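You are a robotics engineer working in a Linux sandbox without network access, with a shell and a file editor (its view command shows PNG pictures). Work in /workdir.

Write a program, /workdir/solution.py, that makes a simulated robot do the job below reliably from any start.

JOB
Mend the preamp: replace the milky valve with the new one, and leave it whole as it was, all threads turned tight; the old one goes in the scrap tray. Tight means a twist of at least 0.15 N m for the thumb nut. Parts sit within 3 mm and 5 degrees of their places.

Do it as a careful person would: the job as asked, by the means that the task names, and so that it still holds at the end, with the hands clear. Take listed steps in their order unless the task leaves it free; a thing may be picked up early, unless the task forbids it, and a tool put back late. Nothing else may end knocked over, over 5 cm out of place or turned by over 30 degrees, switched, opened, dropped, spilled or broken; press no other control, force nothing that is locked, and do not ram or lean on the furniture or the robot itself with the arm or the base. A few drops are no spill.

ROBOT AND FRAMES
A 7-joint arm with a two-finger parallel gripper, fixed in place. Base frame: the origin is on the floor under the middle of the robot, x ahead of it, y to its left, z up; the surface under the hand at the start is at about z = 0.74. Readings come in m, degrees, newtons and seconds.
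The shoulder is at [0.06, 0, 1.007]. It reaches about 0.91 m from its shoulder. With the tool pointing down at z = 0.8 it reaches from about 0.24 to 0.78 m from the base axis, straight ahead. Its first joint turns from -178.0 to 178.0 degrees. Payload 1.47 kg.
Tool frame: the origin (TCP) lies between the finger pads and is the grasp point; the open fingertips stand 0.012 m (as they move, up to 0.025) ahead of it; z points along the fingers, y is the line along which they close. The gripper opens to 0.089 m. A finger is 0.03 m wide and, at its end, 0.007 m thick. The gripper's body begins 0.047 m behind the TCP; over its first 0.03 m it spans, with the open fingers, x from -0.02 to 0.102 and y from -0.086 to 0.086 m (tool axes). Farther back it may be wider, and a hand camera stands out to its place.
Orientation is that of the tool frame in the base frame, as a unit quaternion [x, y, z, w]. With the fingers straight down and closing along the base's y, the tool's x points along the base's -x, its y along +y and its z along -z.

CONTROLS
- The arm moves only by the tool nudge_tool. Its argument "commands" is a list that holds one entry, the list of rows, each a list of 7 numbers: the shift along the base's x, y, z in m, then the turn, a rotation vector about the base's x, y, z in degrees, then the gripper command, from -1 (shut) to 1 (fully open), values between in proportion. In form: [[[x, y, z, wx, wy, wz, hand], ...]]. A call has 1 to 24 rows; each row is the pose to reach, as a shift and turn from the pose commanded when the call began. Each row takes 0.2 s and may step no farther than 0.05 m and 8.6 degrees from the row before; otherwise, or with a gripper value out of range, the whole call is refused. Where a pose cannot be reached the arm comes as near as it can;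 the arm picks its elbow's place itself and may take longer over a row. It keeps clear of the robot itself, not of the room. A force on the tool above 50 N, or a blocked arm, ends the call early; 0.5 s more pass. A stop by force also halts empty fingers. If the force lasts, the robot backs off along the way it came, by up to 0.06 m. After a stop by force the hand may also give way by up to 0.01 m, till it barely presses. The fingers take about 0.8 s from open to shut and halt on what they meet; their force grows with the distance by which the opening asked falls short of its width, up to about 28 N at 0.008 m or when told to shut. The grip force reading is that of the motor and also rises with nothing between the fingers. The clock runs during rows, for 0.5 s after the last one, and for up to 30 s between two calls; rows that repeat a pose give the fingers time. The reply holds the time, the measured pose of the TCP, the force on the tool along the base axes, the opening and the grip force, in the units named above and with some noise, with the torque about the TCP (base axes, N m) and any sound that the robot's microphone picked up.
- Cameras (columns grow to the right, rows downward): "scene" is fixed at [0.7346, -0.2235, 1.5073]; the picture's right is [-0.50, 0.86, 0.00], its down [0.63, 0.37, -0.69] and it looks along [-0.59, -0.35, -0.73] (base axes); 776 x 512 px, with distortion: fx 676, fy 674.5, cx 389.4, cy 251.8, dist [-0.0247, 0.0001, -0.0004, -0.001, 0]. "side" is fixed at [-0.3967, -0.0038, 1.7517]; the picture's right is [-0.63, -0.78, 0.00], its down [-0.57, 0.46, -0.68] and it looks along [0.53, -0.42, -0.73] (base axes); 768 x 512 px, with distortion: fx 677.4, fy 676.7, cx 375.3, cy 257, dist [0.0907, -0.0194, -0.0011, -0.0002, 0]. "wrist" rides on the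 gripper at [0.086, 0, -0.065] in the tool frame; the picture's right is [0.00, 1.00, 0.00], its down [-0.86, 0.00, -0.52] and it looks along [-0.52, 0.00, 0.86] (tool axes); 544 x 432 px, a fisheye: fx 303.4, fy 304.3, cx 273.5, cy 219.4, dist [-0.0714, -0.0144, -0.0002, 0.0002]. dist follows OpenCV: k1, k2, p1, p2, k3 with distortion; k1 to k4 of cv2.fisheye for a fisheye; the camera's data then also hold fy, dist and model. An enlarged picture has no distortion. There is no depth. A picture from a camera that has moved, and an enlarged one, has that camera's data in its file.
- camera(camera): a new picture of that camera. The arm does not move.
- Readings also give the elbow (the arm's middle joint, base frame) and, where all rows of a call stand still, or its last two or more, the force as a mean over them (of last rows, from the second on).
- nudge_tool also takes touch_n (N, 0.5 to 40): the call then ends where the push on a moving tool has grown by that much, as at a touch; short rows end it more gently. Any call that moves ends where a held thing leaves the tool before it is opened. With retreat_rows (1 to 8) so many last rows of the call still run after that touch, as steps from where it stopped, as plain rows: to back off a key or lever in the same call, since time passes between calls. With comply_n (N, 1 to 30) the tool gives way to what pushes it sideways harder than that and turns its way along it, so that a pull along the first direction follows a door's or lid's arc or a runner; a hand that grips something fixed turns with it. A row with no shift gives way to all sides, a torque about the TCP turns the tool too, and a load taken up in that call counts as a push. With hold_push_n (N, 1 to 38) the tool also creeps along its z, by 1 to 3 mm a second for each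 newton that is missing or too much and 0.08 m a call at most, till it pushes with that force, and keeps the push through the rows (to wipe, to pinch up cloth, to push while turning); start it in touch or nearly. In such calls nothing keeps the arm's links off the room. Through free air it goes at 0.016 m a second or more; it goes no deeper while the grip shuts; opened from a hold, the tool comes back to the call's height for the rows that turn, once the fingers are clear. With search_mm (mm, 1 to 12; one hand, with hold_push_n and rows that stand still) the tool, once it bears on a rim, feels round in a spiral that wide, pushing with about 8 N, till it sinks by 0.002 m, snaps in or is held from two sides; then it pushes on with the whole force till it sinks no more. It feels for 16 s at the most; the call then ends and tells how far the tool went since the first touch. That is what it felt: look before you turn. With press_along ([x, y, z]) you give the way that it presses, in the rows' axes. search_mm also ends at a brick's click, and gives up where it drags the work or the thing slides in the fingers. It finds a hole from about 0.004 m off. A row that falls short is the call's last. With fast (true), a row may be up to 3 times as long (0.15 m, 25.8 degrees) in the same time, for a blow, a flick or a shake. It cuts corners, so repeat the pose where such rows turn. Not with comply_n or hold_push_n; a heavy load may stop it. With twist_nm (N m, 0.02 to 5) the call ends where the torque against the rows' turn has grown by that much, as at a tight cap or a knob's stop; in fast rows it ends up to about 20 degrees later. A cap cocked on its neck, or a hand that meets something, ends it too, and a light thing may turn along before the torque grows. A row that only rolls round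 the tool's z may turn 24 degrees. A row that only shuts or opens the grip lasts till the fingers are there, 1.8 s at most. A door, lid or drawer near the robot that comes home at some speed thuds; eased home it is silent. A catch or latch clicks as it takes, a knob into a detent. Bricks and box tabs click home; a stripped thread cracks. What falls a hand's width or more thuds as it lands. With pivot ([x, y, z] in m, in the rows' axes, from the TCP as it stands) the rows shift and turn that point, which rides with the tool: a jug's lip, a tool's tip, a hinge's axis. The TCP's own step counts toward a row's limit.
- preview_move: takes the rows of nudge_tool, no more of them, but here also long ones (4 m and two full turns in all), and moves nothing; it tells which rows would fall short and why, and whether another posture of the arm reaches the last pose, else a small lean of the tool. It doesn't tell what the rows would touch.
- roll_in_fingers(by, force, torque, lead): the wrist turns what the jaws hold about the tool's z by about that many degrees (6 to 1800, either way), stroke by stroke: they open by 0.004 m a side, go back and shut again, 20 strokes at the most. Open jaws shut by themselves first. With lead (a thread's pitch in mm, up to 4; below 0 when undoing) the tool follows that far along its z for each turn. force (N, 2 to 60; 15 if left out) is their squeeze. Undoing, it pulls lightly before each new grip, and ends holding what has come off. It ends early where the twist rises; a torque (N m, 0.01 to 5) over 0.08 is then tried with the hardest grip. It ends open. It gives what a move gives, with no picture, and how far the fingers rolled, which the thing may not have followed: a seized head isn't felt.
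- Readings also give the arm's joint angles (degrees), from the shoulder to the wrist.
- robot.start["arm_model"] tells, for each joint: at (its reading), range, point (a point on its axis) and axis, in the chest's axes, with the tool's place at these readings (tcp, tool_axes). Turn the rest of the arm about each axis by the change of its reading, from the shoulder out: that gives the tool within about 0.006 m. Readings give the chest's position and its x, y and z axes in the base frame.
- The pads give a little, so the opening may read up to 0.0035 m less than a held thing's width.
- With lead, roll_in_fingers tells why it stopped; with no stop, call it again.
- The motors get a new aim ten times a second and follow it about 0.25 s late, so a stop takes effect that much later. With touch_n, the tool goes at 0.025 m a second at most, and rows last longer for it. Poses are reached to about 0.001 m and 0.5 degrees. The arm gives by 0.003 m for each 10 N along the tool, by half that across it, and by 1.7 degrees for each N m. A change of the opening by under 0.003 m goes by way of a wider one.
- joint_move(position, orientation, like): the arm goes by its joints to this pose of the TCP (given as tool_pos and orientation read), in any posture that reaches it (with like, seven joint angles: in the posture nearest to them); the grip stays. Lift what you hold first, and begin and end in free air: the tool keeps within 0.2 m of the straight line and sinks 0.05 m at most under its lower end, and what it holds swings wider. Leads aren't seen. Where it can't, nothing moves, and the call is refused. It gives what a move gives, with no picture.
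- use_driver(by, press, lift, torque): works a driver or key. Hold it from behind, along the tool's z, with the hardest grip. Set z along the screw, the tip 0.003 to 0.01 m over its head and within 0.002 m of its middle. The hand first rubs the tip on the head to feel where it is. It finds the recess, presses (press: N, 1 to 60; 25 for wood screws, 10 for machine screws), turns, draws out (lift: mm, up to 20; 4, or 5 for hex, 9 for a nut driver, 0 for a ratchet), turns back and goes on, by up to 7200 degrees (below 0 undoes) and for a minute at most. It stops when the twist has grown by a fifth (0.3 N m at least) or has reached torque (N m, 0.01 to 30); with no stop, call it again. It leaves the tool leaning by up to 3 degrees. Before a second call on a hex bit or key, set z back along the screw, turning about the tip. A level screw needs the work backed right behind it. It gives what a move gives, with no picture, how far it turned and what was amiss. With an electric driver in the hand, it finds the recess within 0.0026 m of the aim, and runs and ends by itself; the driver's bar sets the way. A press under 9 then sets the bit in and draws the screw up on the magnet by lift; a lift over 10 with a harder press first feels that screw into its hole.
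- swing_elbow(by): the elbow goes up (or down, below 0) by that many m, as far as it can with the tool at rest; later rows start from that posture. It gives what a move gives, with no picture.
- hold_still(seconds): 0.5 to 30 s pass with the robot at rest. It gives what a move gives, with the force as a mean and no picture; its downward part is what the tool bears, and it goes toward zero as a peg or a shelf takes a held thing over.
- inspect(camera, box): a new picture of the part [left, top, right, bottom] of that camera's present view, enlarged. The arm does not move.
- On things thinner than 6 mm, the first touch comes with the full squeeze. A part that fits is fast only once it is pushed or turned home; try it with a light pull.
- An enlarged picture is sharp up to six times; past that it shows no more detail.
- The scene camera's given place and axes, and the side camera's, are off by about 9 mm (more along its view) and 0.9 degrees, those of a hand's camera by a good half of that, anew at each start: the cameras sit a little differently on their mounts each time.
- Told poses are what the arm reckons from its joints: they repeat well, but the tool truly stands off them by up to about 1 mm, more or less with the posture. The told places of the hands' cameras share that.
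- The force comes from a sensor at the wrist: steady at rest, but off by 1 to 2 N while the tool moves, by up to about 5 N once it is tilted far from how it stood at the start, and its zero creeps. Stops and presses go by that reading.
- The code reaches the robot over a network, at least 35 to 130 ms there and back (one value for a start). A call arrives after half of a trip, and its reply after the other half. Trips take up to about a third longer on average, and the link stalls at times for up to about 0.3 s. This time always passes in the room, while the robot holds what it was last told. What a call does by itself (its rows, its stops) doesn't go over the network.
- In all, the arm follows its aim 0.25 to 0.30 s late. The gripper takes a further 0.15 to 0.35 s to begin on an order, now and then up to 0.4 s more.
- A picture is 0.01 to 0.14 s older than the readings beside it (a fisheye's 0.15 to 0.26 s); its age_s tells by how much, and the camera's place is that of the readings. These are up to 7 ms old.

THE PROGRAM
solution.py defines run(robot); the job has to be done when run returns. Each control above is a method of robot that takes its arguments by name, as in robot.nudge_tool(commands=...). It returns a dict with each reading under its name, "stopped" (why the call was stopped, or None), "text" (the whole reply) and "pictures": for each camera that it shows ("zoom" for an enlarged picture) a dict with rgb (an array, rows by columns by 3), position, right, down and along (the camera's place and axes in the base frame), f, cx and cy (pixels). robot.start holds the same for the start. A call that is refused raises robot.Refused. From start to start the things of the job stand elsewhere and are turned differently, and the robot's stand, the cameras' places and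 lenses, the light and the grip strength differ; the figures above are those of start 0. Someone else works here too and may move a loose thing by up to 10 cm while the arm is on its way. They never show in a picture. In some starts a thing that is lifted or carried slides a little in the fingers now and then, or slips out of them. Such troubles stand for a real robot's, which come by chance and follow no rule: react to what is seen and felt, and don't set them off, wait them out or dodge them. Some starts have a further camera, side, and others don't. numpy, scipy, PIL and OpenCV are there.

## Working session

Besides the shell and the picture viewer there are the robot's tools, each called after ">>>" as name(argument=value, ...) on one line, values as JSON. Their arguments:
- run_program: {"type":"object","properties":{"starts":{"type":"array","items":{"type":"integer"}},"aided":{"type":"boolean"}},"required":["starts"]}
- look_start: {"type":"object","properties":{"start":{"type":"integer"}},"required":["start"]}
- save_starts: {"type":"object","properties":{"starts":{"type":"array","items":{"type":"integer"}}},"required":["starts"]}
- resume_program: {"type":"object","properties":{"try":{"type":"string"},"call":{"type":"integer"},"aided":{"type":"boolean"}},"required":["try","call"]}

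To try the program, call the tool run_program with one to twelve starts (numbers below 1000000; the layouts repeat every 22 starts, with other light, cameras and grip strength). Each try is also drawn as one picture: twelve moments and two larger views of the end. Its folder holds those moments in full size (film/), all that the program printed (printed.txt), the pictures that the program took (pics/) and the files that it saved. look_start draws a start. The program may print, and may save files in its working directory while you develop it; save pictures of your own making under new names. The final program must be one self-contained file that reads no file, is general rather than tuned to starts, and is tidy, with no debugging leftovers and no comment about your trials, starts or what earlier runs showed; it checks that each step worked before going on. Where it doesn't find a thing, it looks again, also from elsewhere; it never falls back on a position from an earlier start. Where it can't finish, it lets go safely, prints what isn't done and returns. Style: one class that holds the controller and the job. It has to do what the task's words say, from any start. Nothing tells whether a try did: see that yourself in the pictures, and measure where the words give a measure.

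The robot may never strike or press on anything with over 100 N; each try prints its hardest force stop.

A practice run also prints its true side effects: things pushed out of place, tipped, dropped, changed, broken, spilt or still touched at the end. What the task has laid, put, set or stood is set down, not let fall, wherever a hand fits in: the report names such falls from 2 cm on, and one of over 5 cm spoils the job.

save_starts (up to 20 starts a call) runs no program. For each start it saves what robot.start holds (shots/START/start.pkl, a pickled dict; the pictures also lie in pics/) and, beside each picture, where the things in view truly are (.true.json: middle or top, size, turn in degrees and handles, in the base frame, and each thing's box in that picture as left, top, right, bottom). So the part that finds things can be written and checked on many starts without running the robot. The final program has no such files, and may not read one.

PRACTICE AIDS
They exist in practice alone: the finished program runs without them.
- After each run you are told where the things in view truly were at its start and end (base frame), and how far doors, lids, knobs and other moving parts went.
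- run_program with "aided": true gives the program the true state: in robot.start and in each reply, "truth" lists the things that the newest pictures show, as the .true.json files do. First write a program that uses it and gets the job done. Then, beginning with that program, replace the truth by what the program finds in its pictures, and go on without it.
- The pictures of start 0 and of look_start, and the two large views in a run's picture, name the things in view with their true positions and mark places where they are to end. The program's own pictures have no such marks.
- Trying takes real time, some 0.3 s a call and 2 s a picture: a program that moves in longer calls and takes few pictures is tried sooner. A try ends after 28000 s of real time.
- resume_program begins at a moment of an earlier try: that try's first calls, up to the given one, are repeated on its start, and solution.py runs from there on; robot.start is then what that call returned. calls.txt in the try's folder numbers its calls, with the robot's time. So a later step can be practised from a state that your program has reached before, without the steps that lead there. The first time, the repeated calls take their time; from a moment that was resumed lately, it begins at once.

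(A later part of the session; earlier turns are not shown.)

```bash
cd /workdir && sed -n 1,470p src/b_class.py
```

```text
class Mender:
    """Holds the robot, what is known of the bench, and the steps of the job."""

    def __init__(self, robot):
        self.robot = robot
        self.readings = robot.start
        self.opening = robot.start['opening']
        self.chance = np.random.default_rng(0)
        self.lens = robot.start['pictures']['wrist']
        self.lens_in_tool = compose(invert(self.pose), told_pose(self.lens))
        self.mount = np.zeros(3), np.eye(3)     # the hand camera's true pose in its told one
        self.bench_colour = None
        self.preamp = None
        self.chart = None                       # the map's frame, heights and bare bench
        self.clutter = None                     # the first map's frame and heights
        self.fields = {}
        self.seats = {'guard': (GUARD_TOP * UP, np.eye(3))}
        for side, nut, valve in zip((-1, 1), NUTS, ('good valve', 'old valve')):
            self.seats[nut] = np.array([side * STUD_X, 0, GUARD_TOP + NUT_HEIGHT]), np.eye(3)
            self.seats[valve] = np.array([side * SOCKET_X, 0, CHASSIS_TOP]), turn('z', -90)
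        self.felt = {}                          # how far each stud is felt to be from where it is seen
        self.fitted = set(self.seats)
        self.loose = {'tray': None, 'new valve': None}
        self.traces = {}                        # where each loose part was last known for sure to be
        self.done = set()                       # the parts that were checked in their last place
        self.mistakes = []                      # places where a part seemed to be but was not
        self.held = None
        self.in_hand = None
        self.sounds = []

    # Moving

    @property
    def pose(self):
        return np.array(self.readings['tool_pos']), Rotation.from_quat(self.readings['orientation']).as_matrix()

    @property
    def roll(self):
        return self.readings['joint angles'][6]

    @property
    def push(self):
        """The upward force on the tool."""
        return self.readings.get('mean force', self.readings['ft_force'])[2]

    def nudge(self, rows, **feel):
        """Runs rows of (shift, turn), notices a part that is lost, and tells whether something stopped them."""
        hand = np.clip(2 * self.opening / FULL_OPENING - 1, -1, 1)
        commands = [[[float(value) for value in (*shift, *spin, hand)] for shift, spin in rows]]
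        self.readings = self.robot.nudge_tool(commands=commands, **feel)
        self.sounds += [self.readings['heard']] if 'heard' in self.readings else []
        if self.held and self.readings['opening'] < width_of(self.held) - 0.008:
            name = self.release()
            raise RuntimeError(f'the {name} slipped out of the fingers')
        return bool(self.readings['stopped'])

    def shift(self, rise, count=1, rest=0, **feel):
        """Goes straight up or down from the pose that was last commanded."""
        rows = [(rise * UP * min(1, step / count), 0 * UP) for step in range(1, count + rest + 1)]
        return self.nudge(rows, **feel)

    def follow(self, poses, **feel):
        poses = poses + poses[-1:]
        for first in range(0, len(poses), 20):
            position, rotation = self.pose
            rows = [(point - position, Rotation.from_matrix(turned @ rotation.T).as_rotvec(degrees=True))
                    for point, turned in poses[first:first + 20]]
            if self.nudge(rows, **feel):
                require(feel, 'the arm met something')
                return True
        require(feel or np.linalg.norm(self.pose[0] - poses[-1][0]) < 0.01, 'the arm fell short')
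        return False

    def move(self, goal, pace=0.04, **feel):
        """Goes to a pose in a straight line, so far a row."""
        return self.follow(straight_way(self.pose, goal, pace), **feel)

    def arc_to(self, goal):
        """Poses on the floor along an arc about the shoulder, turning the way that the last joint allows."""
        ends = []
        for (position, rotation), roll in ((self.pose, self.roll), (goal, roll_for(goal))):
            azimuth = bearing(position - SHOULDER)
            local = turn('z', -azimuth) @ rotation @ FINGERS_DOWN
            level = leaning(local, 0)
            heading = 180 - roll + wrap(bearing(level[:, 0]) - 180 + roll)
            tilt = Rotation.from_matrix(local @ level.T).as_rotvec(degrees=True)
            ends.append(np.array([azimuth, np.hypot(*(position - SHOULDER)[:2]), heading, *tilt]))
        change, most = ends[1] - ends[0], np.abs(ends).max(0)
        length = np.hypot(np.radians(change[0]) * most[1], change[1])
        turning = abs(change[0] + change[2]) + np.linalg.norm(change[3:]) + abs(change[0]) * np.linalg.norm(most[3:]) / 57
        return [(SHOULDER * [1, 1, 0] + radius * turn('z', azimuth)[:, 0],
                 turn('z', azimuth) @ Rotation.from_rotvec(tilt, degrees=True).as_matrix() @ tool_down(heading))
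                for azimuth, radius, heading, *tilt in np.linspace(*ends, int(max(length / 0.04, turning / 7.5)) + 2)]

    def travel(self, goal):
        """Goes up as far as the way needs, across, and down to a pose. What it carries stays low where it can."""
        if abs(self.readings['joint angles'][2]) > 55 and not self.held:
            self.rise()
        way = self.arc_to(goal)
        points = hand_points(max(self.opening, self.readings['opening']))
        if self.held:
            points = np.vstack([points, moved(self.in_hand, part_points(self.held, 0.012))])
        floor = BENCH + (0.02 if np.linalg.norm(way[-1][0] - way[0][0]) < 0.04 else 0.035 if self.held else 0.1)
        levels = [self.clear_level(pose, points, floor) for pose in way]
        levels[0], levels[-1] = max(levels[0], self.pose[0][2]), max(levels[-1], goal[0][2])
        levels = ndimage.maximum_filter1d(levels, 3 if self.held else 2 * len(way))
        path = [within_reach(raised(pose, level)) for pose, level in zip(way, levels)]
        if levels[0] > self.pose[0][2] + 0.002:
            self.move(path[0])
        self.follow([pose for start, end in zip(path, path[1:]) for pose in straight_way(start, end, 0.043)])
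        if np.linalg.norm(self.pose[0] - goal[0]) > 0.002:
            self.move(goal)

    def twist(self, angle, shift=0 * UP, **feel):
        """Rolls the hand about the vertical, with a slight shift on the way."""
        count = int(abs(angle) / 23.5) + 1
        return self.nudge([(share * shift, share * angle * UP) for share in np.arange(1, count + 1) / count], **feel)

    def draw_up(self, steps, limit):
        """Pulls what is gripped up by some steps; where that takes more than a force, goes back and says so."""
        for count, step in enumerate(steps, 1):
            self.shift(step, 2, rest=2)
            if self.push < -limit:
                self.shift(-sum(steps[:count]), 2)
                return False
        return True

    def set_fingers(self, opening):
        self.opening = opening
        self.shift(0)

    def rise(self):
        """Goes up clear of everything and takes the arm's plain posture, elbow up."""
        position, rotation = self.pose
        self.attempt(self.move, (np.array([*position[:2], max(position[2], CRUISE)]), rotation))
        require(self.pose[0][2] > STUD_TOP + 0.06, 'the arm does not get clear of the bench')
        position, rotation = self.handy(np.array([*self.pose[0][:2], CRUISE]), heading_of(rotation))
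        like = [bearing(position - SHOULDER), 0, 0, 100, 0, 90, roll_for((position, rotation))]
        self.readings = self.robot.joint_move(position=position.tolist(), like=[float(angle) for angle in like],
                                              orientation=Rotation.from_matrix(rotation).as_quat().tolist())

    @staticmethod
    def handy(position, heading, pitch=0.0):
        """A pose near the one asked for that the arm reaches with ease."""
        outward = (position - SHOULDER) * [1, 1, 0]
        position = position + unit(outward) * max(0.0, 0.3 - np.linalg.norm(outward))
        roll = np.clip(wrap(180 + bearing(outward) - heading), -150, 150)
        return within_reach((position, tool_down(180 + bearing(outward) - roll, pitch)))

    # Seeing

    def look(self, point=None, size=0.0, at_hand=False):
        """A view from the hand; if asked, enlarged round a point. A held part screens it unless it is looked at."""
        palm = box_points((-0.02, -0.04, -0.048), (0.045, 0.04, -0.046), 0.02)
        screens = [moved(self.pose, box) for box in (palm, *finger_sections(self.readings['opening']))]
        if self.held and not at_hand:
            screens.append(moved(compose(self.pose, self.in_hand), 1.05 * part_points(self.held, 0.012)))
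        if point is None:
            picture = self.robot.camera(camera='wrist')['pictures']['wrist']
        else:
            lens = dict(self.lens)
            lens['position'], lens['axes'] = compose(compose(self.pose, self.lens_in_tool), self.mount)
            half = min(lens['f'] * size / np.linalg.norm(point - lens['position']), 200)
            middle = np.clip(project(lens, point), half, np.array(lens['rgb'].shape[1::-1]) - half)
            box = [int(value) for value in (*(middle - half), *(middle + half))]
            picture = self.robot.inspect(camera='wrist', box=box)['pictures']['zoom']
        return make_view(picture, self.mount, self.bench_colour, screens)

    def face(self, point, heading, height=0.135):
        """Brings the hand camera to look at a point along a heading, from as near as there is room."""
        for lift in np.arange(height, 0.4, 0.02):
            pose = self.handy(point + lift * UP + (0.047 - 0.6 * lift) * turn('z', heading)[:, 0], heading)
            if self.room([pose], hand_points(self.opening))[0] >= 0.02:
                break
        self.travel(pose)

    def find_preamp(self):
        """Finds the preamp roughly: in the first pictures, or else by looking round."""
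        views = [make_view(picture, self.mount, None) for picture in self.robot.start['pictures'].values()]
        score, pose = max((match_preamp([view], self.pose[0], 0.6) for view in views), key=lambda match: match[0])
        here = bearing(self.pose[0] - SHOULDER)
        for azimuth in sorted(range(-160, 161, 40), key=lambda angle: abs(angle - here)):
            if score > 0.13:
                break
            self.travel(self.handy(SHOULDER * [1, 1, 0] + turn('z', azimuth) @ [0.45, 0, CRUISE], azimuth + 30))
            score, pose = match_preamp([self.look()], self.pose[0], 0.6)
        require(score > 0.13, 'the preamp is not in sight')
        self.preamp = pose

    def preamp_outline(self, eye, details):
        """The preamp as it now is, in its own frame."""
        return np.vstack([chassis_outline(eye)] + [
            placed(part_outline(name, eye - self.seats[name][0], details), *self.seats[name])
            for name in ('guard', *NUTS) if name in self.fitted])

    def fit_preamp(self, views, reaches, calibrate=False):
        """The preamp's pose in some views and the quality of the fit; may correct the camera's mount too."""
        pose = self.preamp
        for details, stage in ((False, reaches[:-3]), (True, reaches[-3:])):
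            pose, quality, change = fit_outline(views, lambda eye: self.preamp_outline(eye, details), pose,
                                                (0.01, 0.01, 0, 0, 0, 3), stage, calibrate)
            if calibrate:
                self.correct_mount(change, views)
        return pose, quality

    def correct_mount(self, change, views):
        self.mount = compose(self.mount, (change[:3], Rotation.from_rotvec(change[3:]).as_matrix()))
        for view in views:
            view['position'], view['axes'] = compose(view['told'], self.mount)

    def confirm_preamp(self, view):
        pose, quality = max((self.fit_preamp([view], (reach, 0.7 * reach, 0.002, 0.002, 0.0015))
                             for reach in (0.003, 0.006)), key=lambda fit: fit[1])
        require(quality > 0.3 and apart('guard', pose, self.preamp) < 0.0035, 'the preamp is not where it was')

    def survey(self):
        """Looks the bench over, finds the preamp and the loose parts, and maps the rest."""
        views, first = [], self.chart is None
        for x, y, heading, pitch in SURVEY:
            heading += bearing(self.preamp[1][:, 0])
            eye = moved(self.preamp, [x, y, 1.1]) + self.chance.uniform(-0.02, 0.02, 3) * [1, 1, 0]
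            self.travel(self.handy(eye + 0.086 * turn('z', heading)[:, 0], heading, pitch))
            views.append(self.look())
        self.bench_colour = np.median([view['bench'] for view in views], 0)
        pose, quality = self.fit_preamp(views, (0.004, 0.003, 0.002, 0.0015))
        if first or quality < 0.4 or apart('guard', pose, self.preamp) > 0.0023:
            self.study_preamp(views, first)
        self.make_chart(views)

    def study_preamp(self, views, calibrate):
        """Finds the preamp's exact pose, and the camera's mount with it, from afar and then from close by."""
        self.preamp = match_preamp(views, self.preamp[0], 0.3)[1]
        self.felt = dict.fromkeys(NUTS, 0 * UP)
        reaches = 0.016, 0.01, 0.006, 0.004, 0.003, 0.002, 0.0015
        if calibrate:
            self.preamp, change = fit_nuts(views, self.preamp)
            self.correct_mount(change, views)
        self.preamp, quality = self.fit_preamp(views, reaches[2 * calibrate:], calibrate)
        require(quality > 0.4, 'the preamp cannot be made out')
        close = []
        for x, heading in ((STUD_X, 180), (STUD_X, 270), (-STUD_X, 270), (-STUD_X, 0)):
            self.travel(self.handy(moved(self.preamp, [x, 0, STUD_TOP + 0.07]), bearing(self.preamp[1][:, 0]) + heading))
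            close.append(self.look())
        self.preamp, quality = self.fit_preamp(views + 2 * close, (0.003, 0.002, 0.0015, 0.001), calibrate)
        require(quality > 0.4, 'the preamp cannot be made out')

    def make_chart(self, views):
        volume = scan(views, self.preamp)
        clutter = np.full(volume['solid'].shape[1:], BENCH)
        if self.clutter:
            grid = plane(self.preamp[0], bearing(self.preamp[1][:, 0]), MAP_LOW, MAP_HIGH, CELL, BENCH)
            clutter = self.clutter[1][cells(self.clutter[0], grid)]
        for name in NUTS:
            if name in self.fitted - self.done and not self.is_seated(name, views):
                self.note_loose(name, self.seat(name))
        for name in list(self.loose):
            last = self.traces.get(name)
            by_seat = last and name in self.seats and np.linalg.norm((last[0] - self.seat(name)[0])[:2]) < 0.02
            if by_seat and self.is_seated(name, views):
                self.note_fitted(name)
            else:
                self.loose[name] = self.pick_out(volume, name, self.with_parts(self.preamp, clutter, name))
        known = ndimage.binary_fill_holes(self.with_parts(self.preamp, 0 * clutter) > 0)
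        known = ndimage.binary_erosion(ndimage.binary_dilation(known, iterations=6), iterations=3)
        heights = relief(volume, known & (clutter < BENCH + 0.05))
        self.chart = self.preamp, heights, (heights == BENCH) & (volume['wood'][0] > 0.6) & ~known
        self.clutter = self.clutter or self.chart[:2]
        self.fields = {}

    def is_seated(self, name, views):
        """Whether a part shows in its seat."""
        return all(agreed(seen(views, material, moved(self.seat(name), points)[None]), 0.4).mean() > 0.5
                   for material, points in template(name)[0][-2:])

    def surface_at(self, x, y):
        """The height of what a small part would rest on, at a place in the preamp's frame."""
        if 'guard' in self.fitted and abs(x) < GUARD_HALF[0] and abs(y) < GUARD_HALF[1]:
            return GUARD_TOP
        return CHASSIS_TOP if abs(x) < 0.095 and abs(y - 0.024) < 0.06 else BENCH

    def pick_out(self, volume, name, others):
        """The likeliest pose of a loose part in a scan, given the heights of other things; None if there is none."""
        last, found = self.traces.get(name), []
        supports = (BENCH, CHASSIS_TOP, GUARD_TOP)[:3 if name in NUTS else 1 + ('valve' in name and last is not None)]
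        core = middle_of(name) + 0.5 * (part_points(name, 0.01) - middle_of(name))
        for support in supports:
            for score, local in candidates(volume, name, support, 16):
                if score > 0.25 and self.surface_at(*middle_of(name, local)[:2]) == support:
                    pose = compose(self.preamp, local)
                    points, middle = moved(pose, core), middle_of(name, pose)
                    taken = np.mean(others[cells(self.preamp, points)] > points[:, 2])
                    doubt = sum(other == name and np.linalg.norm(middle - place) < 0.015 for other, place in self.mistakes)
                    away = middle - middle_of(name, last) if last else middle_of(name, local) / 2
                    found.append((score * (1 - taken) ** 2 * 0.6 ** doubt - np.linalg.norm(away[:2]), pose))
        if not found:
            return None
        pose = max(found, key=lambda entry: entry[0])[1]
        if name == 'guard' and last is not None and pose[1][:, 0] @ last[1][:, 0] < 0:
            return turned(pose, 180)
        return pose

    def locate(self, name, views, reach=0.012):
        """Finds the exact pose of a loose part near where it is thought to rest, though it may rest otherwise."""
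        def fit(guess, tumbled=False):
            lying = 10 < lean(guess[1]) < 170
            spread = (0.004, 10, 10, 10) if tumbled else (0.0005, 0, 0, 10 * (lying or name in ('guard', 'tray')))
            return fit_part(views, name, guess, (middle_of(name, guess), np.eye(3)), (reach / 2, reach / 2, *spread),
                            (reach, reach / 2, 0.003, 0.002, 0.0012))

        pose, others = self.loose[name], []
        middle = middle_of(name, pose)
        found, quality = fit(pose)
        if name in NUTS and quality < 0.9:
            under = np.array([*middle[:2], moved(pose, part_points(name, 0.004))[:, 2].min()])
            others = [fit(resting_pose(name, rotation, under)) for rotation in resting_rotations(name, 30)]
        if 'valve' in name and quality < 0.85:
            others = [fit(pose, True)] * (len(views) > 1)
            if abs(lean(pose[1]) - 90) < 10:
                others.append(fit(resting_pose(name, turn('z', 180) @ pose[1], middle - BASE_RADIUS * UP)))
        found, quality = max([(found, quality), *[other for other in others if other[1] > quality + 0.1]],
                             key=lambda entry: entry[1])
        if quality < (0.4 if 'valve' in name else 0.6):
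            self.mistakes.append((name, middle))
            raise RuntimeError(f'the {name} is not where it was thought to be')
        self.note_loose(name, found)
        return found

    def check_hand(self):
        """Measures how the held part sits in the fingers; returns the view."""
        name, pose = self.held, compose(self.pose, self.in_hand)
        if name == 'guard':
            view, spread = self.look(at_hand=True), (0.005, 0.0003, 0.003, 0.3, 4, 0.5)
        elif name in NUTS:
            view, spread = self.look(pose[0], 0.025, True), (0.002, 0.0002, 0.0007, 0, 1, 0)
        else:
            view, spread = self.look(moved(pose, 0.025 * UP), 0.04, True), (0.002, 0.001, 0.002, 0.3, 3, 0)
        reaches = (0.012,) * (name == 'guard') + (0.006, 0.003, 0.0015, 0.0008)
        found, quality = fit_part([view], 'held valve' if 'valve' in name else name, pose, self.pose, spread, reaches)
        if quality > 0.35:
            self.in_hand = compose(invert(self.pose), found)
        return view

    # Planning

    def seat(self, name):
        return compose(self.preamp, self.seats[name])

    def note_fitted(self, name):
        del self.loose[name]
        self.fitted.add(name)

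    def note_loose(self, name, pose):
        self.fitted.discard(name)
        self.loose[name] = self.traces[name] = pose

    def parts(self):
        """The poses of all parts that are known and not in the hand."""
        parts = {'preamp': self.preamp, **{name: self.seat(name) for name in sorted(self.fitted)}, **self.loose}
        return {name: pose for name, pose in parts.items() if pose is not None}

    def with_parts(self, frame, heights, without=None):
        """A map of heights in a frame, with the known parts added to it."""
        heights = heights.copy()
        for name, pose in self.parts().items():
            if name != without:
                points = moved(pose, part_points(name, 0.0025))
                np.maximum.at(heights, cells(frame, points), points[:, 2])
        return heights

    def obstacles(self, without=None):
        """The distances to the nearest thing on the bench, and over the bench to the end of its bare part."""
        frame, heights, bare = self.chart
        key = tuple((name, *np.round(moved(pose, 0.03 * np.eye(3)).ravel() / CELL))
                    for name, pose in self.parts().items() if name != without)
        if key not in self.fields:
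            heights = self.with_parts(frame, heights, without)
            free = (BENCH + CELL * np.arange(1, 90))[:, None, None] > heights + CELL / 2
            bare = np.pad(bare & (heights == BENCH), 1)
            self.fields = {key: (ndimage.distance_transform_edt(free) * CELL,
                                 ndimage.distance_transform_edt(bare)[1:-1, 1:-1] * CELL)}
        return self.fields[key]

    def room(self, poses, points, without=None):
        """For each pose, how far the points that ride with it stay from the things on the bench."""
        if self.chart is None:
            return np.ones(len(poses))
        field = self.obstacles(without)[0]
        cloud = np.array([moved(pose, points) for pose in poses])
        levels = np.clip(np.round((cloud[..., 2] - BENCH) / CELL).astype(int) - 1, 0, len(field) - 1)
        return field[(levels, *cells(self.chart[0], cloud))].min(1)

    def clear_level(self, pose, points, floor):
        """How far a pose must be raised for the points that ride with it to be above a floor and have room."""
        level = floor - moved(pose, points)[:, 2].min()
        while level < CRUISE and self.room([within_reach(raised(pose, level))], points)[0] < 0.02:
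            level += 0.01
        return level

    def room_for_hand(self, poses, name, without=None):
        """The room round the hand at each pose, with its fingers off a part; -1 where it cannot get down there."""
        points = hand_points(width_of(name) + 0.02)
        positions, rotations = map(np.array, zip(*poses))
        feasible = (reachable(positions, rotations) & reachable(positions + HOVER * UP, rotations)
                    & (positions[:, 2] + (rotations[:, 2] @ points.T).min(1) > BENCH + 0.001))
        return np.where(feasible, self.room(poses, points, without or name), -1)

    def choose_grasp(self, name, pose, merit=None):
        """The grasp with the best hold, room and further merit, out of those that have room enough."""
        costs, options = zip(*grasps(name, pose))
        scores = [(merit(grasp, pose) if merit else 0) - cost - tilt_of(grasp) / 60 + min(space, 0.025) / 0.025
                  - abs(roll_for(grasp) - self.roll) / 1500 + self.chance.uniform(0, 0.02) if space >= 0.004 else -99
                  for cost, grasp, space in zip(costs, options, self.room_for_hand(options, name))]
        require(max(scores) > -99, f'there is no room to grip the {name}')
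        return options[int(np.argmax(scores))]

    def free_place(self, rotation):
        """A pose for the held part, in any yaw, on bare bench: near by, but well away from other things."""
        name, frame, spare = self.held, self.chart[0], self.obstacles()[1]
        points = plane(frame[0], bearing(frame[1][:, 0]), (-0.3, -0.24), (0.3, 0.16), 0.02, BENCH).reshape(-1, 3)
        points = points[spare[cells(frame, points)] > 0.025]
        require(len(points), 'there is no bare place on the bench')
        hand = moved(self.tool_for(resting_pose(name, rotation, 0 * UP)), hand_points(width_of(name) + 0.02))
        lift = max(0, 0.002 - hand[:, 2].min()) * UP
        options = [(position + point, turned) for position, turned in
                   [resting_pose(name, turn('z', yaw) @ rotation, lift) for yaw in range(0, 360, 15)] for point in points]
        shape, wanted = part_points(name, 0.02), 0.1 if 'valve' in name else 0.05
        cloud = np.array([moved(pose, shape) for pose in options])
        space, middle = spare[cells(frame, cloud)].min(1), cloud.mean(1)
        tools = [self.tool_for(pose) for pose in options]
        stacked = tuple(map(np.array, zip(*tools)))
        rolls = roll_for(stacked)
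        scores = (2 * np.minimum(space, wanted) / wanted - 99 * ((space < 0.012) | ~reachable(*stacked))
                  - np.linalg.norm((middle - self.pose[0])[:, :2], axis=1) + self.chance.uniform(0, 0.03, len(options))
                  - 3 * ramp(np.abs(np.linalg.norm((middle - SHOULDER)[:, :2], axis=1) - 0.46), 0.1, 0.25)
                  - np.abs(rolls - self.roll) / 1000 - ramp(np.abs(rolls), 130, 200))
        if self.loose.get('new valve'):
            scores -= ramp(np.linalg.norm(cloud - self.loose['new valve'][0], axis=2).min(1), 0.16, 0.05)
        best = np.argsort(-scores)[:1200]
        room = self.room_for_hand([tools[index] for index in best], name)
        if name != 'old valve' and 45 < lean(rotation) < 135:
            again = [raised(lying_grasp(options[index], middle_of(name)[2], 0, 55), 0.003) for index in best]
            room = np.minimum(room, self.room_for_hand(again, name))
        scores = scores[best] + np.minimum(room, 0.04) / 0.04 - 99 * (room < 0.004)
        require(scores.max() > -50, f'there is no room to put the {name} down')
        return options[best[scores.argmax()]]

    def tool_for(self, pose):
        """The tool pose that puts the held part in a pose."""
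        return compose(pose, invert(self.in_hand))

    def swing(self, poses):
        """The tool poses, all turned alike, in which the held valve pivots through some poses over the tray's floor."""
        position, rotation = self.tool_for(poses[0])
        pivot = moved(invert(self.in_hand), PAD * UP)
        least = BENCH + TRAY_FLOOR + 0.003 - (hand_points(2 * VALVE_RADIUS) @ rotation[2]).min()
        way = [position + moved(pose, pivot) - moved(poses[0], pivot) for pose in poses]
        return [(np.array([x, y, max(z, least)]), rotation) for x, y, z in way]

    def choose_way_into(self, tray):
        """The poses of the held valve from leaning on the tray's floor to lying along it, with room for the hand."""
        standing = leaning(FINGERS_DOWN @ self.in_hand[1], 0)
        options = [[on_tray_floor(tray, turn('z', yaw) @ turn('y', side * angle) @ standing)
                    for angle in np.linspace(first, LYING, 12)]
                   for yaw in (90, 270) for side in (-1, 1) for first in (15, 25, 35, 50, LYING)]
        scores = []
        for poses in options:
            tools = self.swing(poses)
            room = self.room_for_hand(tools[::11], self.held, 'tray').min()
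```

```bash
cd /workdir && sed -n 471,909p src/b_class.py
```

```text
            scores.append(min(room, 0.02) / 0.02 - 99 * (room < 0.004) - abs(roll_for(tools[0]) - self.roll) / 1500
                          - max(tilt_of(tools[0]), 30) / 20 + min(lean(poses[0][1]), 35) / 15)
        require(max(scores) > -50, 'there is no room for the hand at the tray')
        return options[int(np.argmax(scores))]

    # Handling

    def grip(self, name, pose):
        """Shuts the fingers on a part that is in a pose."""
        self.set_fingers(0)
        require(abs(self.readings['opening'] - width_of(name)) < 0.005, f'the fingers missed the {name}')
        position, rotation = compose(invert(self.pose), pose)
        self.held, self.in_hand = name, (position * [1, 0, 1], rotation)
        self.fitted.discard(name)
        self.loose.pop(name, None)

    def release(self):
        """Notes that the held part is loose where it is; returns its name."""
        name, self.held = self.held, None
        self.note_loose(name, compose(self.pose, self.in_hand))
        return name

    def let_go(self, gap=0.016):
        """Opens the fingers little by little, so that they flick nothing, and draws them up and away."""
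        name = self.release()
        for step in (-0.0037, -0.0002, 0.0038, gap) if 'valve' in name else (0.003, gap):
            if width_of(name) + step > self.opening + 0.003:
                self.set_fingers(width_of(name) + step)
        self.move(raised(self.pose, HOVER), 0.02)

    def reach_down(self, grasp):
        for _ in range(2):
            self.move(grasp, 0.02, touch_n=5)
            if self.pose[0][2] < grasp[0][2] + 0.002:
                return
        raise RuntimeError('the fingers met something on their way down')

    def pick_up(self, name, merit=None):
        """Takes a loose part, watching it while the hand closes in."""
        require(self.loose[name], f'the {name} was not found')
        self.opening = width_of(name) + 0.02
        for height in (HOVER, 0.04, 0.04, 0.04):
            expected = self.loose[name]
            grasp = self.choose_grasp(name, expected, merit)
            self.travel(raised(grasp, height))
            found = self.locate(name, [self.look()])
            if height < HOVER and apart(name, found, expected) < 0.005:
                self.reach_down(compose(found, compose(invert(expected), grasp)))
                self.grip(name, found)
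                self.move(raised(self.pose, 0.02), 0.01)
                return
        raise RuntimeError(f'the {name} does not keep still')

    def lower(self, target, force):
        """Lowers the held part toward a pose till it bears; returns how far above the pose that is."""
        goal, gaps = self.tool_for(raised(target, -0.006)), [1.0]
        for _ in range(4):
            stopped = self.move(goal, 0.0015, touch_n=force)
            gaps.append(self.gap_to(target))
            if not stopped:
                self.shift(self.pose[0][2] - goal[0][2])
            if not stopped or gaps[-1] < 0.001 or gaps[-1] > gaps[-2] - 0.0005:
                break
        return gaps[-1]

    def gap_to(self, target):
        return compose(self.pose, self.in_hand)[0][2] - target[0][2]

    def bring_down(self, target):
        """Carries the held part to a resting pose and lets it bear there, gently."""
        self.travel(self.tool_for(raised(target, 0.035)))
        self.check_hand()
        self.move(self.tool_for(raised(target, 0.02)))
        self.move(self.tool_for(raised(target, 0.008)), 0.004, touch_n=3)
        require(self.lower(target, 3) < 0.009, f'the {self.held} met something on its way down')

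    def park(self):
        """Sets the held part down on a free place of the bench, as near to upright as the hand allows."""
        name, angle = self.held, least_lean(self.held, self.in_hand)
        target = self.free_place(leaning(FINGERS_DOWN @ self.in_hand[1], angle))
        self.bring_down(target)
        self.let_go()
        settled = min((0, 90 if name in NUTS else LYING, 180), key=lambda rest: abs(rest - angle))
        under = np.array([*middle_of(name, self.loose[name])[:2], BENCH])
        self.note_loose(name, resting_pose(name, leaning(target[1], settled), under))

    def lay_in_tray(self):
        """Rests the held valve aslant on the tray's floor, and lets it swing flat between loosened fingers."""
        name, tray = self.held, self.loose['tray']
        poses = self.choose_way_into(tray)
        self.travel(self.tool_for(raised(poses[0], 0.06)))
        change = compose(self.locate('tray', [self.look()]), invert(tray))
        poses = [compose(change, pose) for pose in poses]
        self.bring_down(poses[0])
        if lean(poses[0][1]) < 80:
            self.set_fingers(width_of(name) - 0.0037)
            self.follow(self.swing(poses)[1:], touch_n=15)
        self.let_go(0.01)
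        self.note_loose(name, poses[-1])

    def over_seat(self, name, grasp):
        """Goes down round a fitted part with open fingers, after a look that the preamp has not moved."""
        self.opening = width_of(name) + 0.016
        self.travel(raised(grasp, HOVER))
        self.confirm_preamp(self.look())
        self.move(raised(grasp, 0.04))
        self.reach_down(grasp)

    def nut_grasp(self, name, roll):
        position = self.seat(name)[0] + self.felt[name] + NUT_GRIP * UP
        return position, tool_down(180 + bearing(position - SHOULDER) - roll)

    def take_out(self, name, grasp, steps, limit):
        """Grips a fitted part and draws it up out of its seat."""
        self.over_seat(name, grasp)
        self.grip(name, self.seat(name))
        if not self.draw_up(steps, limit):
            self.let_go()
            self.note_fitted(name)
            raise RuntimeError(f'the {name} is caught')

    def wind_back(self, name, roll, height):
        """Opens the fingers round a nut, turns the wrist back and grips again; returns the idle twist reading.

        The sideways push in the new grip tells where the stud really is.
        """
        self.set_fingers(width_of(name) + 0.01)
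        idle = self.readings['moment'][2]
        self.twist(self.roll - roll, np.array([*self.nut_grasp(name, roll)[0][:2], height]) - self.pose[0])
        idle, free = (idle + self.readings['moment'][2]) / 2, self.readings['ft_force']
        self.set_fingers(0)
        require(abs(self.readings['opening'] - width_of(name)) < 0.004, f'the fingers missed the {name}')
        across = unit(self.pose[1][:, 1] * [1, 1, 0])
        self.felt[name] = self.felt[name] + GIVE * (np.subtract(self.readings['ft_force'], free) @ across) * across
        return idle

    def turn_nut(self, name, way, height, centring, **feel):
        """One stroke on a nut, off (1) or on (-1); if asked, after a crosswise grip that centres the hand."""
        for roll in [STROKE / 2 - 90] * centring + [STROKE / 2]:
            self.wind_back(name, way * roll, height)
        return self.twist(way * STROKE, way * LEAD * UP, **feel)

    def seat_held(self, target, force, miss):
        """Brings the held part down on its seat; where it stops by more than miss too high, feels for the way in."""
        gap = self.lower(target, force)
        if gap > miss:
            self.nudge([(0 * UP, 0 * UP)] * 2, hold_push_n=force, search_mm=4)
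            gap = self.gap_to(target)
        return gap

    # The job

    def take_off_nut(self, name):
        self.over_seat(name, self.nut_grasp(name, 80))
        for stroke in range(12):
            self.turn_nut(name, 1, self.seat(name)[0][2] + NUT_GRIP + min(stroke, 6) * LEAD, stroke < 2)
            if stroke >= 4 and self.draw_up((0.003, 0.003, 0.004), 3.5):
                self.grip(name, (self.pose[0] - NUT_GRIP * UP, np.eye(3)))
                self.park()
                return
        raise RuntimeError(f'the {name} does not come off')

    def in_the_way(self, name):
        """Whether a loose nut lies on the guard, or on the chassis while the guard is off."""
        height = middle_of(name, self.loose[name])[2] if self.loose.get(name) else BENCH
        return height > (GUARD_TOP if 'guard' in self.fitted else CHASSIS_TOP)

    def put_aside(self, name):
        self.pick_up(name, functools.partial(suits_righting, name))
        self.park()

    def take_off_guard(self):
        self.take_out('guard', self.choose_grasp('guard', self.seat('guard')), (0.004, 0.005, 0.006), 7)
        self.move(raised(self.pose, 0.05), 0.015)
        self.park()

    def find_milky_valve(self):
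        """Tells the valves apart by their domes, and keeps the milky one's seat for the new one."""
        names, views = ('good valve', 'old valve'), []
        for heading in (50, 130):
            self.face(moved(self.preamp, [0, 0, CHASSIS_TOP + 0.07]), bearing(self.preamp[1][:, 0]) + heading)
            views.append(self.look())
        self.confirm_preamp(views[-1])
        dome = template('old valve')[0][-1][1]
        good, old = (np.nanmean(seen(views, 'light', moved(self.seat(name), dome))) for name in names)
        require(abs(good - old) > 0.5, 'neither valve looks milky')
        if good > old:
            self.seats.update(zip(names, (self.seats['old valve'], self.seats['good valve'])))
        self.seats['new valve'] = self.seats['old valve']

    def pull_valve(self, name, merit=None):
        self.take_out(name, self.choose_grasp(name, self.seat(name), merit), (0.004,) * 4, 16)

    def way_in(self, name):
        """The tool poses that bring a held valve between the studs from the preamp's front to over its socket."""
        position, rotation = self.tool_for(raised(self.seat(name), 0.07))
        return [(position - 0.095 * self.preamp[1][:, 1], rotation), (position, rotation)]

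    def in_tray(self):
        """Whether the old valve rests inside the tray's rim."""
        if not (self.loose.get('old valve') and self.loose['tray']):
            return False
        ends = moved(compose(invert(self.loose['tray']), self.loose['old valve']), [0.01 * UP, 0.07 * UP])
        return (np.abs(ends[:, :2]) < TRAY_HALF).all()

    def see_tray(self):
        require(self.loose['tray'], 'the tray was not found')
        self.face(self.loose['tray'][0], heading_of(self.pose[1]), 0.18)
        self.locate('tray', [self.look()])

    def scrap_old_valve(self):
        name = 'old valve'
        if not self.in_tray():
            self.see_tray()
            if name in self.fitted:
                self.pull_valve(name)
                for pose in self.way_in(name)[::-1]:
                    self.move(pose)
            else:
                self.examine(name)
                self.pick_up(name)
            self.lay_in_tray()
        self.see_tray()
        self.locate(name, [self.look()], 0.02)
        require(self.in_tray(), 'the old valve is not in the tray')
        self.done.add(name)

    def examine(self, name):
        """Goes round a loose valve till its pose is sure; tells whether its stripe was seen."""
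        require(self.loose[name], f'the {name} was not found')
        views, start = [], np.clip(self.roll, -135, 135)
        rolls = sorted((-135, -45, 45, 135), key=lambda roll: abs(roll - start))
        for roll in rolls:
            middle = moved(self.loose[name], 0.04 * UP)
            self.face(middle, 180 + bearing(middle - SHOULDER) - roll)
            views.append(self.look(middle, 0.07))
            if len(views) > 1:
                pose = self.locate(name, views)
                if name == 'old valve' or lean(pose[1]) > 45:
                    return False
                pose = with_stripe(views, pose)
                if pose:
                    self.loose[name] = pose
                    return True
        return False

    def suits_socket(self, grasp, pose):
        """The merit of a grasp of the new valve that clears its neighbours in the socket and shows its stripe."""
        tool = compose(self.seat('new valve'), compose(invert(pose), grasp))
        heading = wrap(heading_of(tool[1]) - bearing(self.preamp[1][:, 0]))
        return 1.5 * (tilt_of(tool) < 5 and reachable(*tool)) * np.sqrt(ramp(abs(abs(heading - 90) - 51), 11, 3))

    def fetch_new_valve(self):
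        """Brings the new valve over its socket, standing it elsewhere first if the grip on it needs that."""
        name = 'new valve'
        for _ in range(4):
            striped = self.examine(name)
            self.pick_up(name, self.suits_socket if striped else functools.partial(suits_righting, name))
            if striped and self.suits_socket(self.pose, compose(self.pose, self.in_hand)) > 0:
                view = self.check_hand()
                angle = stripe_angle(view, compose(self.pose, self.in_hand))
                if angle is not None and abs(angle) < 12:
                    self.in_hand = turned(self.in_hand, angle)
                    front, over = self.way_in(name)
                    self.travel(front)
                    self.move(over)
                    return
            self.park()
        raise RuntimeError('the new valve cannot be gripped for its socket')

    def insert_new_valve(self):
        name = 'new valve'
        target = self.seat(name)
        self.move(self.tool_for(raised(target, 0.06)), 0.02)
        self.confirm_preamp(self.look())
        socket = raised(target, SOCKET_TOP - CHASSIS_TOP)
        found, quality = fit_part([self.look(socket[0], 0.03)], 'socket', socket, socket,
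                                  (0.001, 0.001, 0, 0, 0, 0), (0.003, 0.0015, 0.001, 0.0006))
        if quality > 0.5:
            target = target[0] + found[0] - socket[0], target[1]
        self.check_hand()
        self.move(self.tool_for(raised(target, 0.04)))
        self.move(self.tool_for(raised(target, 0.018)), 0.01, touch_n=5)
        self.sounds = []
        gap = self.seat_held(target, 10, 0.007)
        if gap < 0.009 and 'snap' not in self.sounds:
            gap = self.lower(target, 15)
        require('snap' in self.sounds or gap < 0.003, 'the new valve does not go into its socket')
        self.let_go()
        self.note_fitted(name)

    def fit_new_valve(self):
        """Plugs the new valve in, and again if its stripe, seen from the front, is not over the socket's mark."""
        name = 'new valve'
        if name not in self.fitted:
            self.fetch_new_valve()
            self.insert_new_valve()
        for _ in range(3):
            seat = self.seat(name)
            base = moved(seat, 0.022 * UP)
            self.face(base, bearing(seat[1][:, 0]) + 180)
            error = stripe_error(self.look(base, 0.035), seat)
            if error is not None and abs(error) < 2.8:
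                self.done.add(name)
                return
            self.pull_valve(name, self.suits_socket)
            require(error is not None, 'the stripe of the new valve is not in sight')
            self.in_hand = turned(self.in_hand, error)
            self.insert_new_valve()
        raise RuntimeError('the stripe of the new valve is not over the mark')

    def refit_guard(self):
        name = 'guard'
        target = self.seat(name)
        if name not in self.fitted:
            self.face(moved(self.preamp, CHASSIS_TOP * UP), heading_of(self.pose[1]), 0.2)
            self.confirm_preamp(self.look())
            self.pick_up(name)
            self.travel(self.tool_for(raised(target, 0.08)))
            self.check_hand()
            self.move(self.tool_for(raised(target, 0.07)))
            self.move(self.tool_for(raised(target, 0.014)), 0.01, touch_n=5)
            require(self.seat_held(target, 5, 0.008) < 0.008, 'the guard does not go over the studs')
            self.let_go()
            self.note_fitted(name)
        else:
            self.travel(raised(self.choose_grasp(name, target), HOVER))
        found, quality = fit_part([self.look()], name, target, target, (0.002, 0.002, 0.004, 2, 2, 1),
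                                  (0.006, 0.003, 0.002, 0.001))
        if quality < 0.4 or apart(name, found, target) > 0.004:
            self.note_loose(name, found)
            raise RuntimeError('the guard is not home')
        self.done.add(name)

    def start_nut(self, name):
        """Takes a nut, rights it if it has fallen over, and puts it on the end of its stud."""
        self.face(self.seat(name)[0], heading_of(self.pose[1]), 0.1)
        self.confirm_preamp(self.look())
        for _ in range(5):
            self.pick_up(name, functools.partial(suits_righting, name))
            if lean(FINGERS_DOWN @ self.in_hand[1]) < 3:
                break
            self.park()
        require(self.held, f'the {name} cannot be gripped upright')
        position = self.seat(name)[0] + self.felt[name] + 0.006 * UP
        tool = self.nut_grasp(name, -100)[1]
        self.travel(self.tool_for((position + 0.025 * UP, tool @ self.in_hand[1])))
        self.check_hand()
        target = position, tool @ self.in_hand[1]
        self.move(self.tool_for(raised(target, 0.009)))
        require(self.seat_held(target, 5, 0.003) < 0.003, f'the {name} does not go on its stud')
        self.note_fitted(self.release())

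    def refit_nut(self, name):
        if name in self.fitted:
            self.over_seat(name, raised(self.nut_grasp(name, -140), 0.003))
        else:
            self.start_nut(name)
        height = self.pose[0][2]
        for stroke in range(14):
            stopped = self.turn_nut(name, -1, height, stroke in (1, 2), twist_nm=0.1)
            height = max(min(height, self.pose[0][2]), self.seat(name)[0][2] + NUT_GRIP)
            if stopped and self.tighten(name, height) >= TIGHT + 0.04:
                break
        else:
            raise RuntimeError(f'the {name} does not get tight')
        self.set_fingers(width_of(name) + 0.014)
        self.move(raised(self.pose, HOVER), 0.02)
        self.done.add(name)

    def tighten(self, name, height):
        """Turns a nut on in small steps, with a new grip where the fingers slip; returns the twist that it took."""
        most = 0.0
        for _ in range(3):
            idle, twists = self.wind_back(name, min(self.roll - 7, 80), height), [0.0]
            while len(twists) < 15 and max(twists) - 0.08 < twists[-1] < WELL_TIGHT:
                self.twist(-4)
                twists.append(self.readings['moment'][2] - idle)
            most = max(most, *twists)
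            if not 0.08 < most < WELL_TIGHT:
                break
        return most

    def stand_clear(self):
        """Sets down what is in the hand and goes up out of the way."""
        if self.held:
            if self.draw_up((0.004, 0.005, 0.006), 10):
                self.move(raised(self.pose, HOVER), 0.015)
                self.park()
            else:
                self.let_go()
        if self.opening == 0:
            self.set_fingers(self.readings['opening'] + 0.012)
        self.rise()

    def recover(self):
        """Gets back to an empty hand and a fresh map."""
        self.stand_clear()
        self.set_fingers(FULL_OPENING)
        if not self.chart:
            self.find_preamp()
        self.survey()

    def steps_left(self):
        """What remains of the job, in order: its words, its method and that method's arguments."""
        mended = 'new valve' in self.done
        steps = [(not self.chart, 'find the preamp', self.recover),
                 *[(self.in_the_way(name), f'take the loose {name} off the preamp', self.put_aside, name) for name in NUTS],
                 *[(name in self.fitted and not mended, f'take off the {name}', self.take_off_nut, name) for name in NUTS],
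                 ('guard' in self.fitted and not mended, 'take off the guard', self.take_off_guard),
                 ('new valve' not in self.seats, 'find the milky valve', self.find_milky_valve),
                 ('old valve' not in self.done, 'put the milky valve in the scrap tray', self.scrap_old_valve),
                 (not mended, 'fit the new valve', self.fit_new_valve),
                 ('guard' not in self.done, 'refit the guard', self.refit_guard),
                 *[(name not in self.done, f'refit and tighten the {name}', self.refit_nut, name) for name in NUTS]]
        return [step[1:] for step in steps if step[0]]

    def attempt(self, step, *arguments):
        """Runs a step and tells whether it worked."""
        try:
            step(*arguments)
        except (RuntimeError, self.robot.Refused) as setback:
            print(f'Setback: {setback}.')
            return False
        return True

    def run(self):
        setbacks, worked = 0, True
        while self.steps_left() and setbacks < MOST_SETBACKS:
            worked = self.attempt(*self.steps_left()[0][1:]) if worked else self.attempt(self.recover)
            setbacks += not worked
        if not self.attempt(self.stand_clear):
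            self.attempt(self.stand_clear)
        left = [step[0] for step in self.steps_left()]
        print(f'Not done: {"; ".join(left)}.' if left else 'The preamp is mended.')


def run(robot):
    Mender(robot).run()
```

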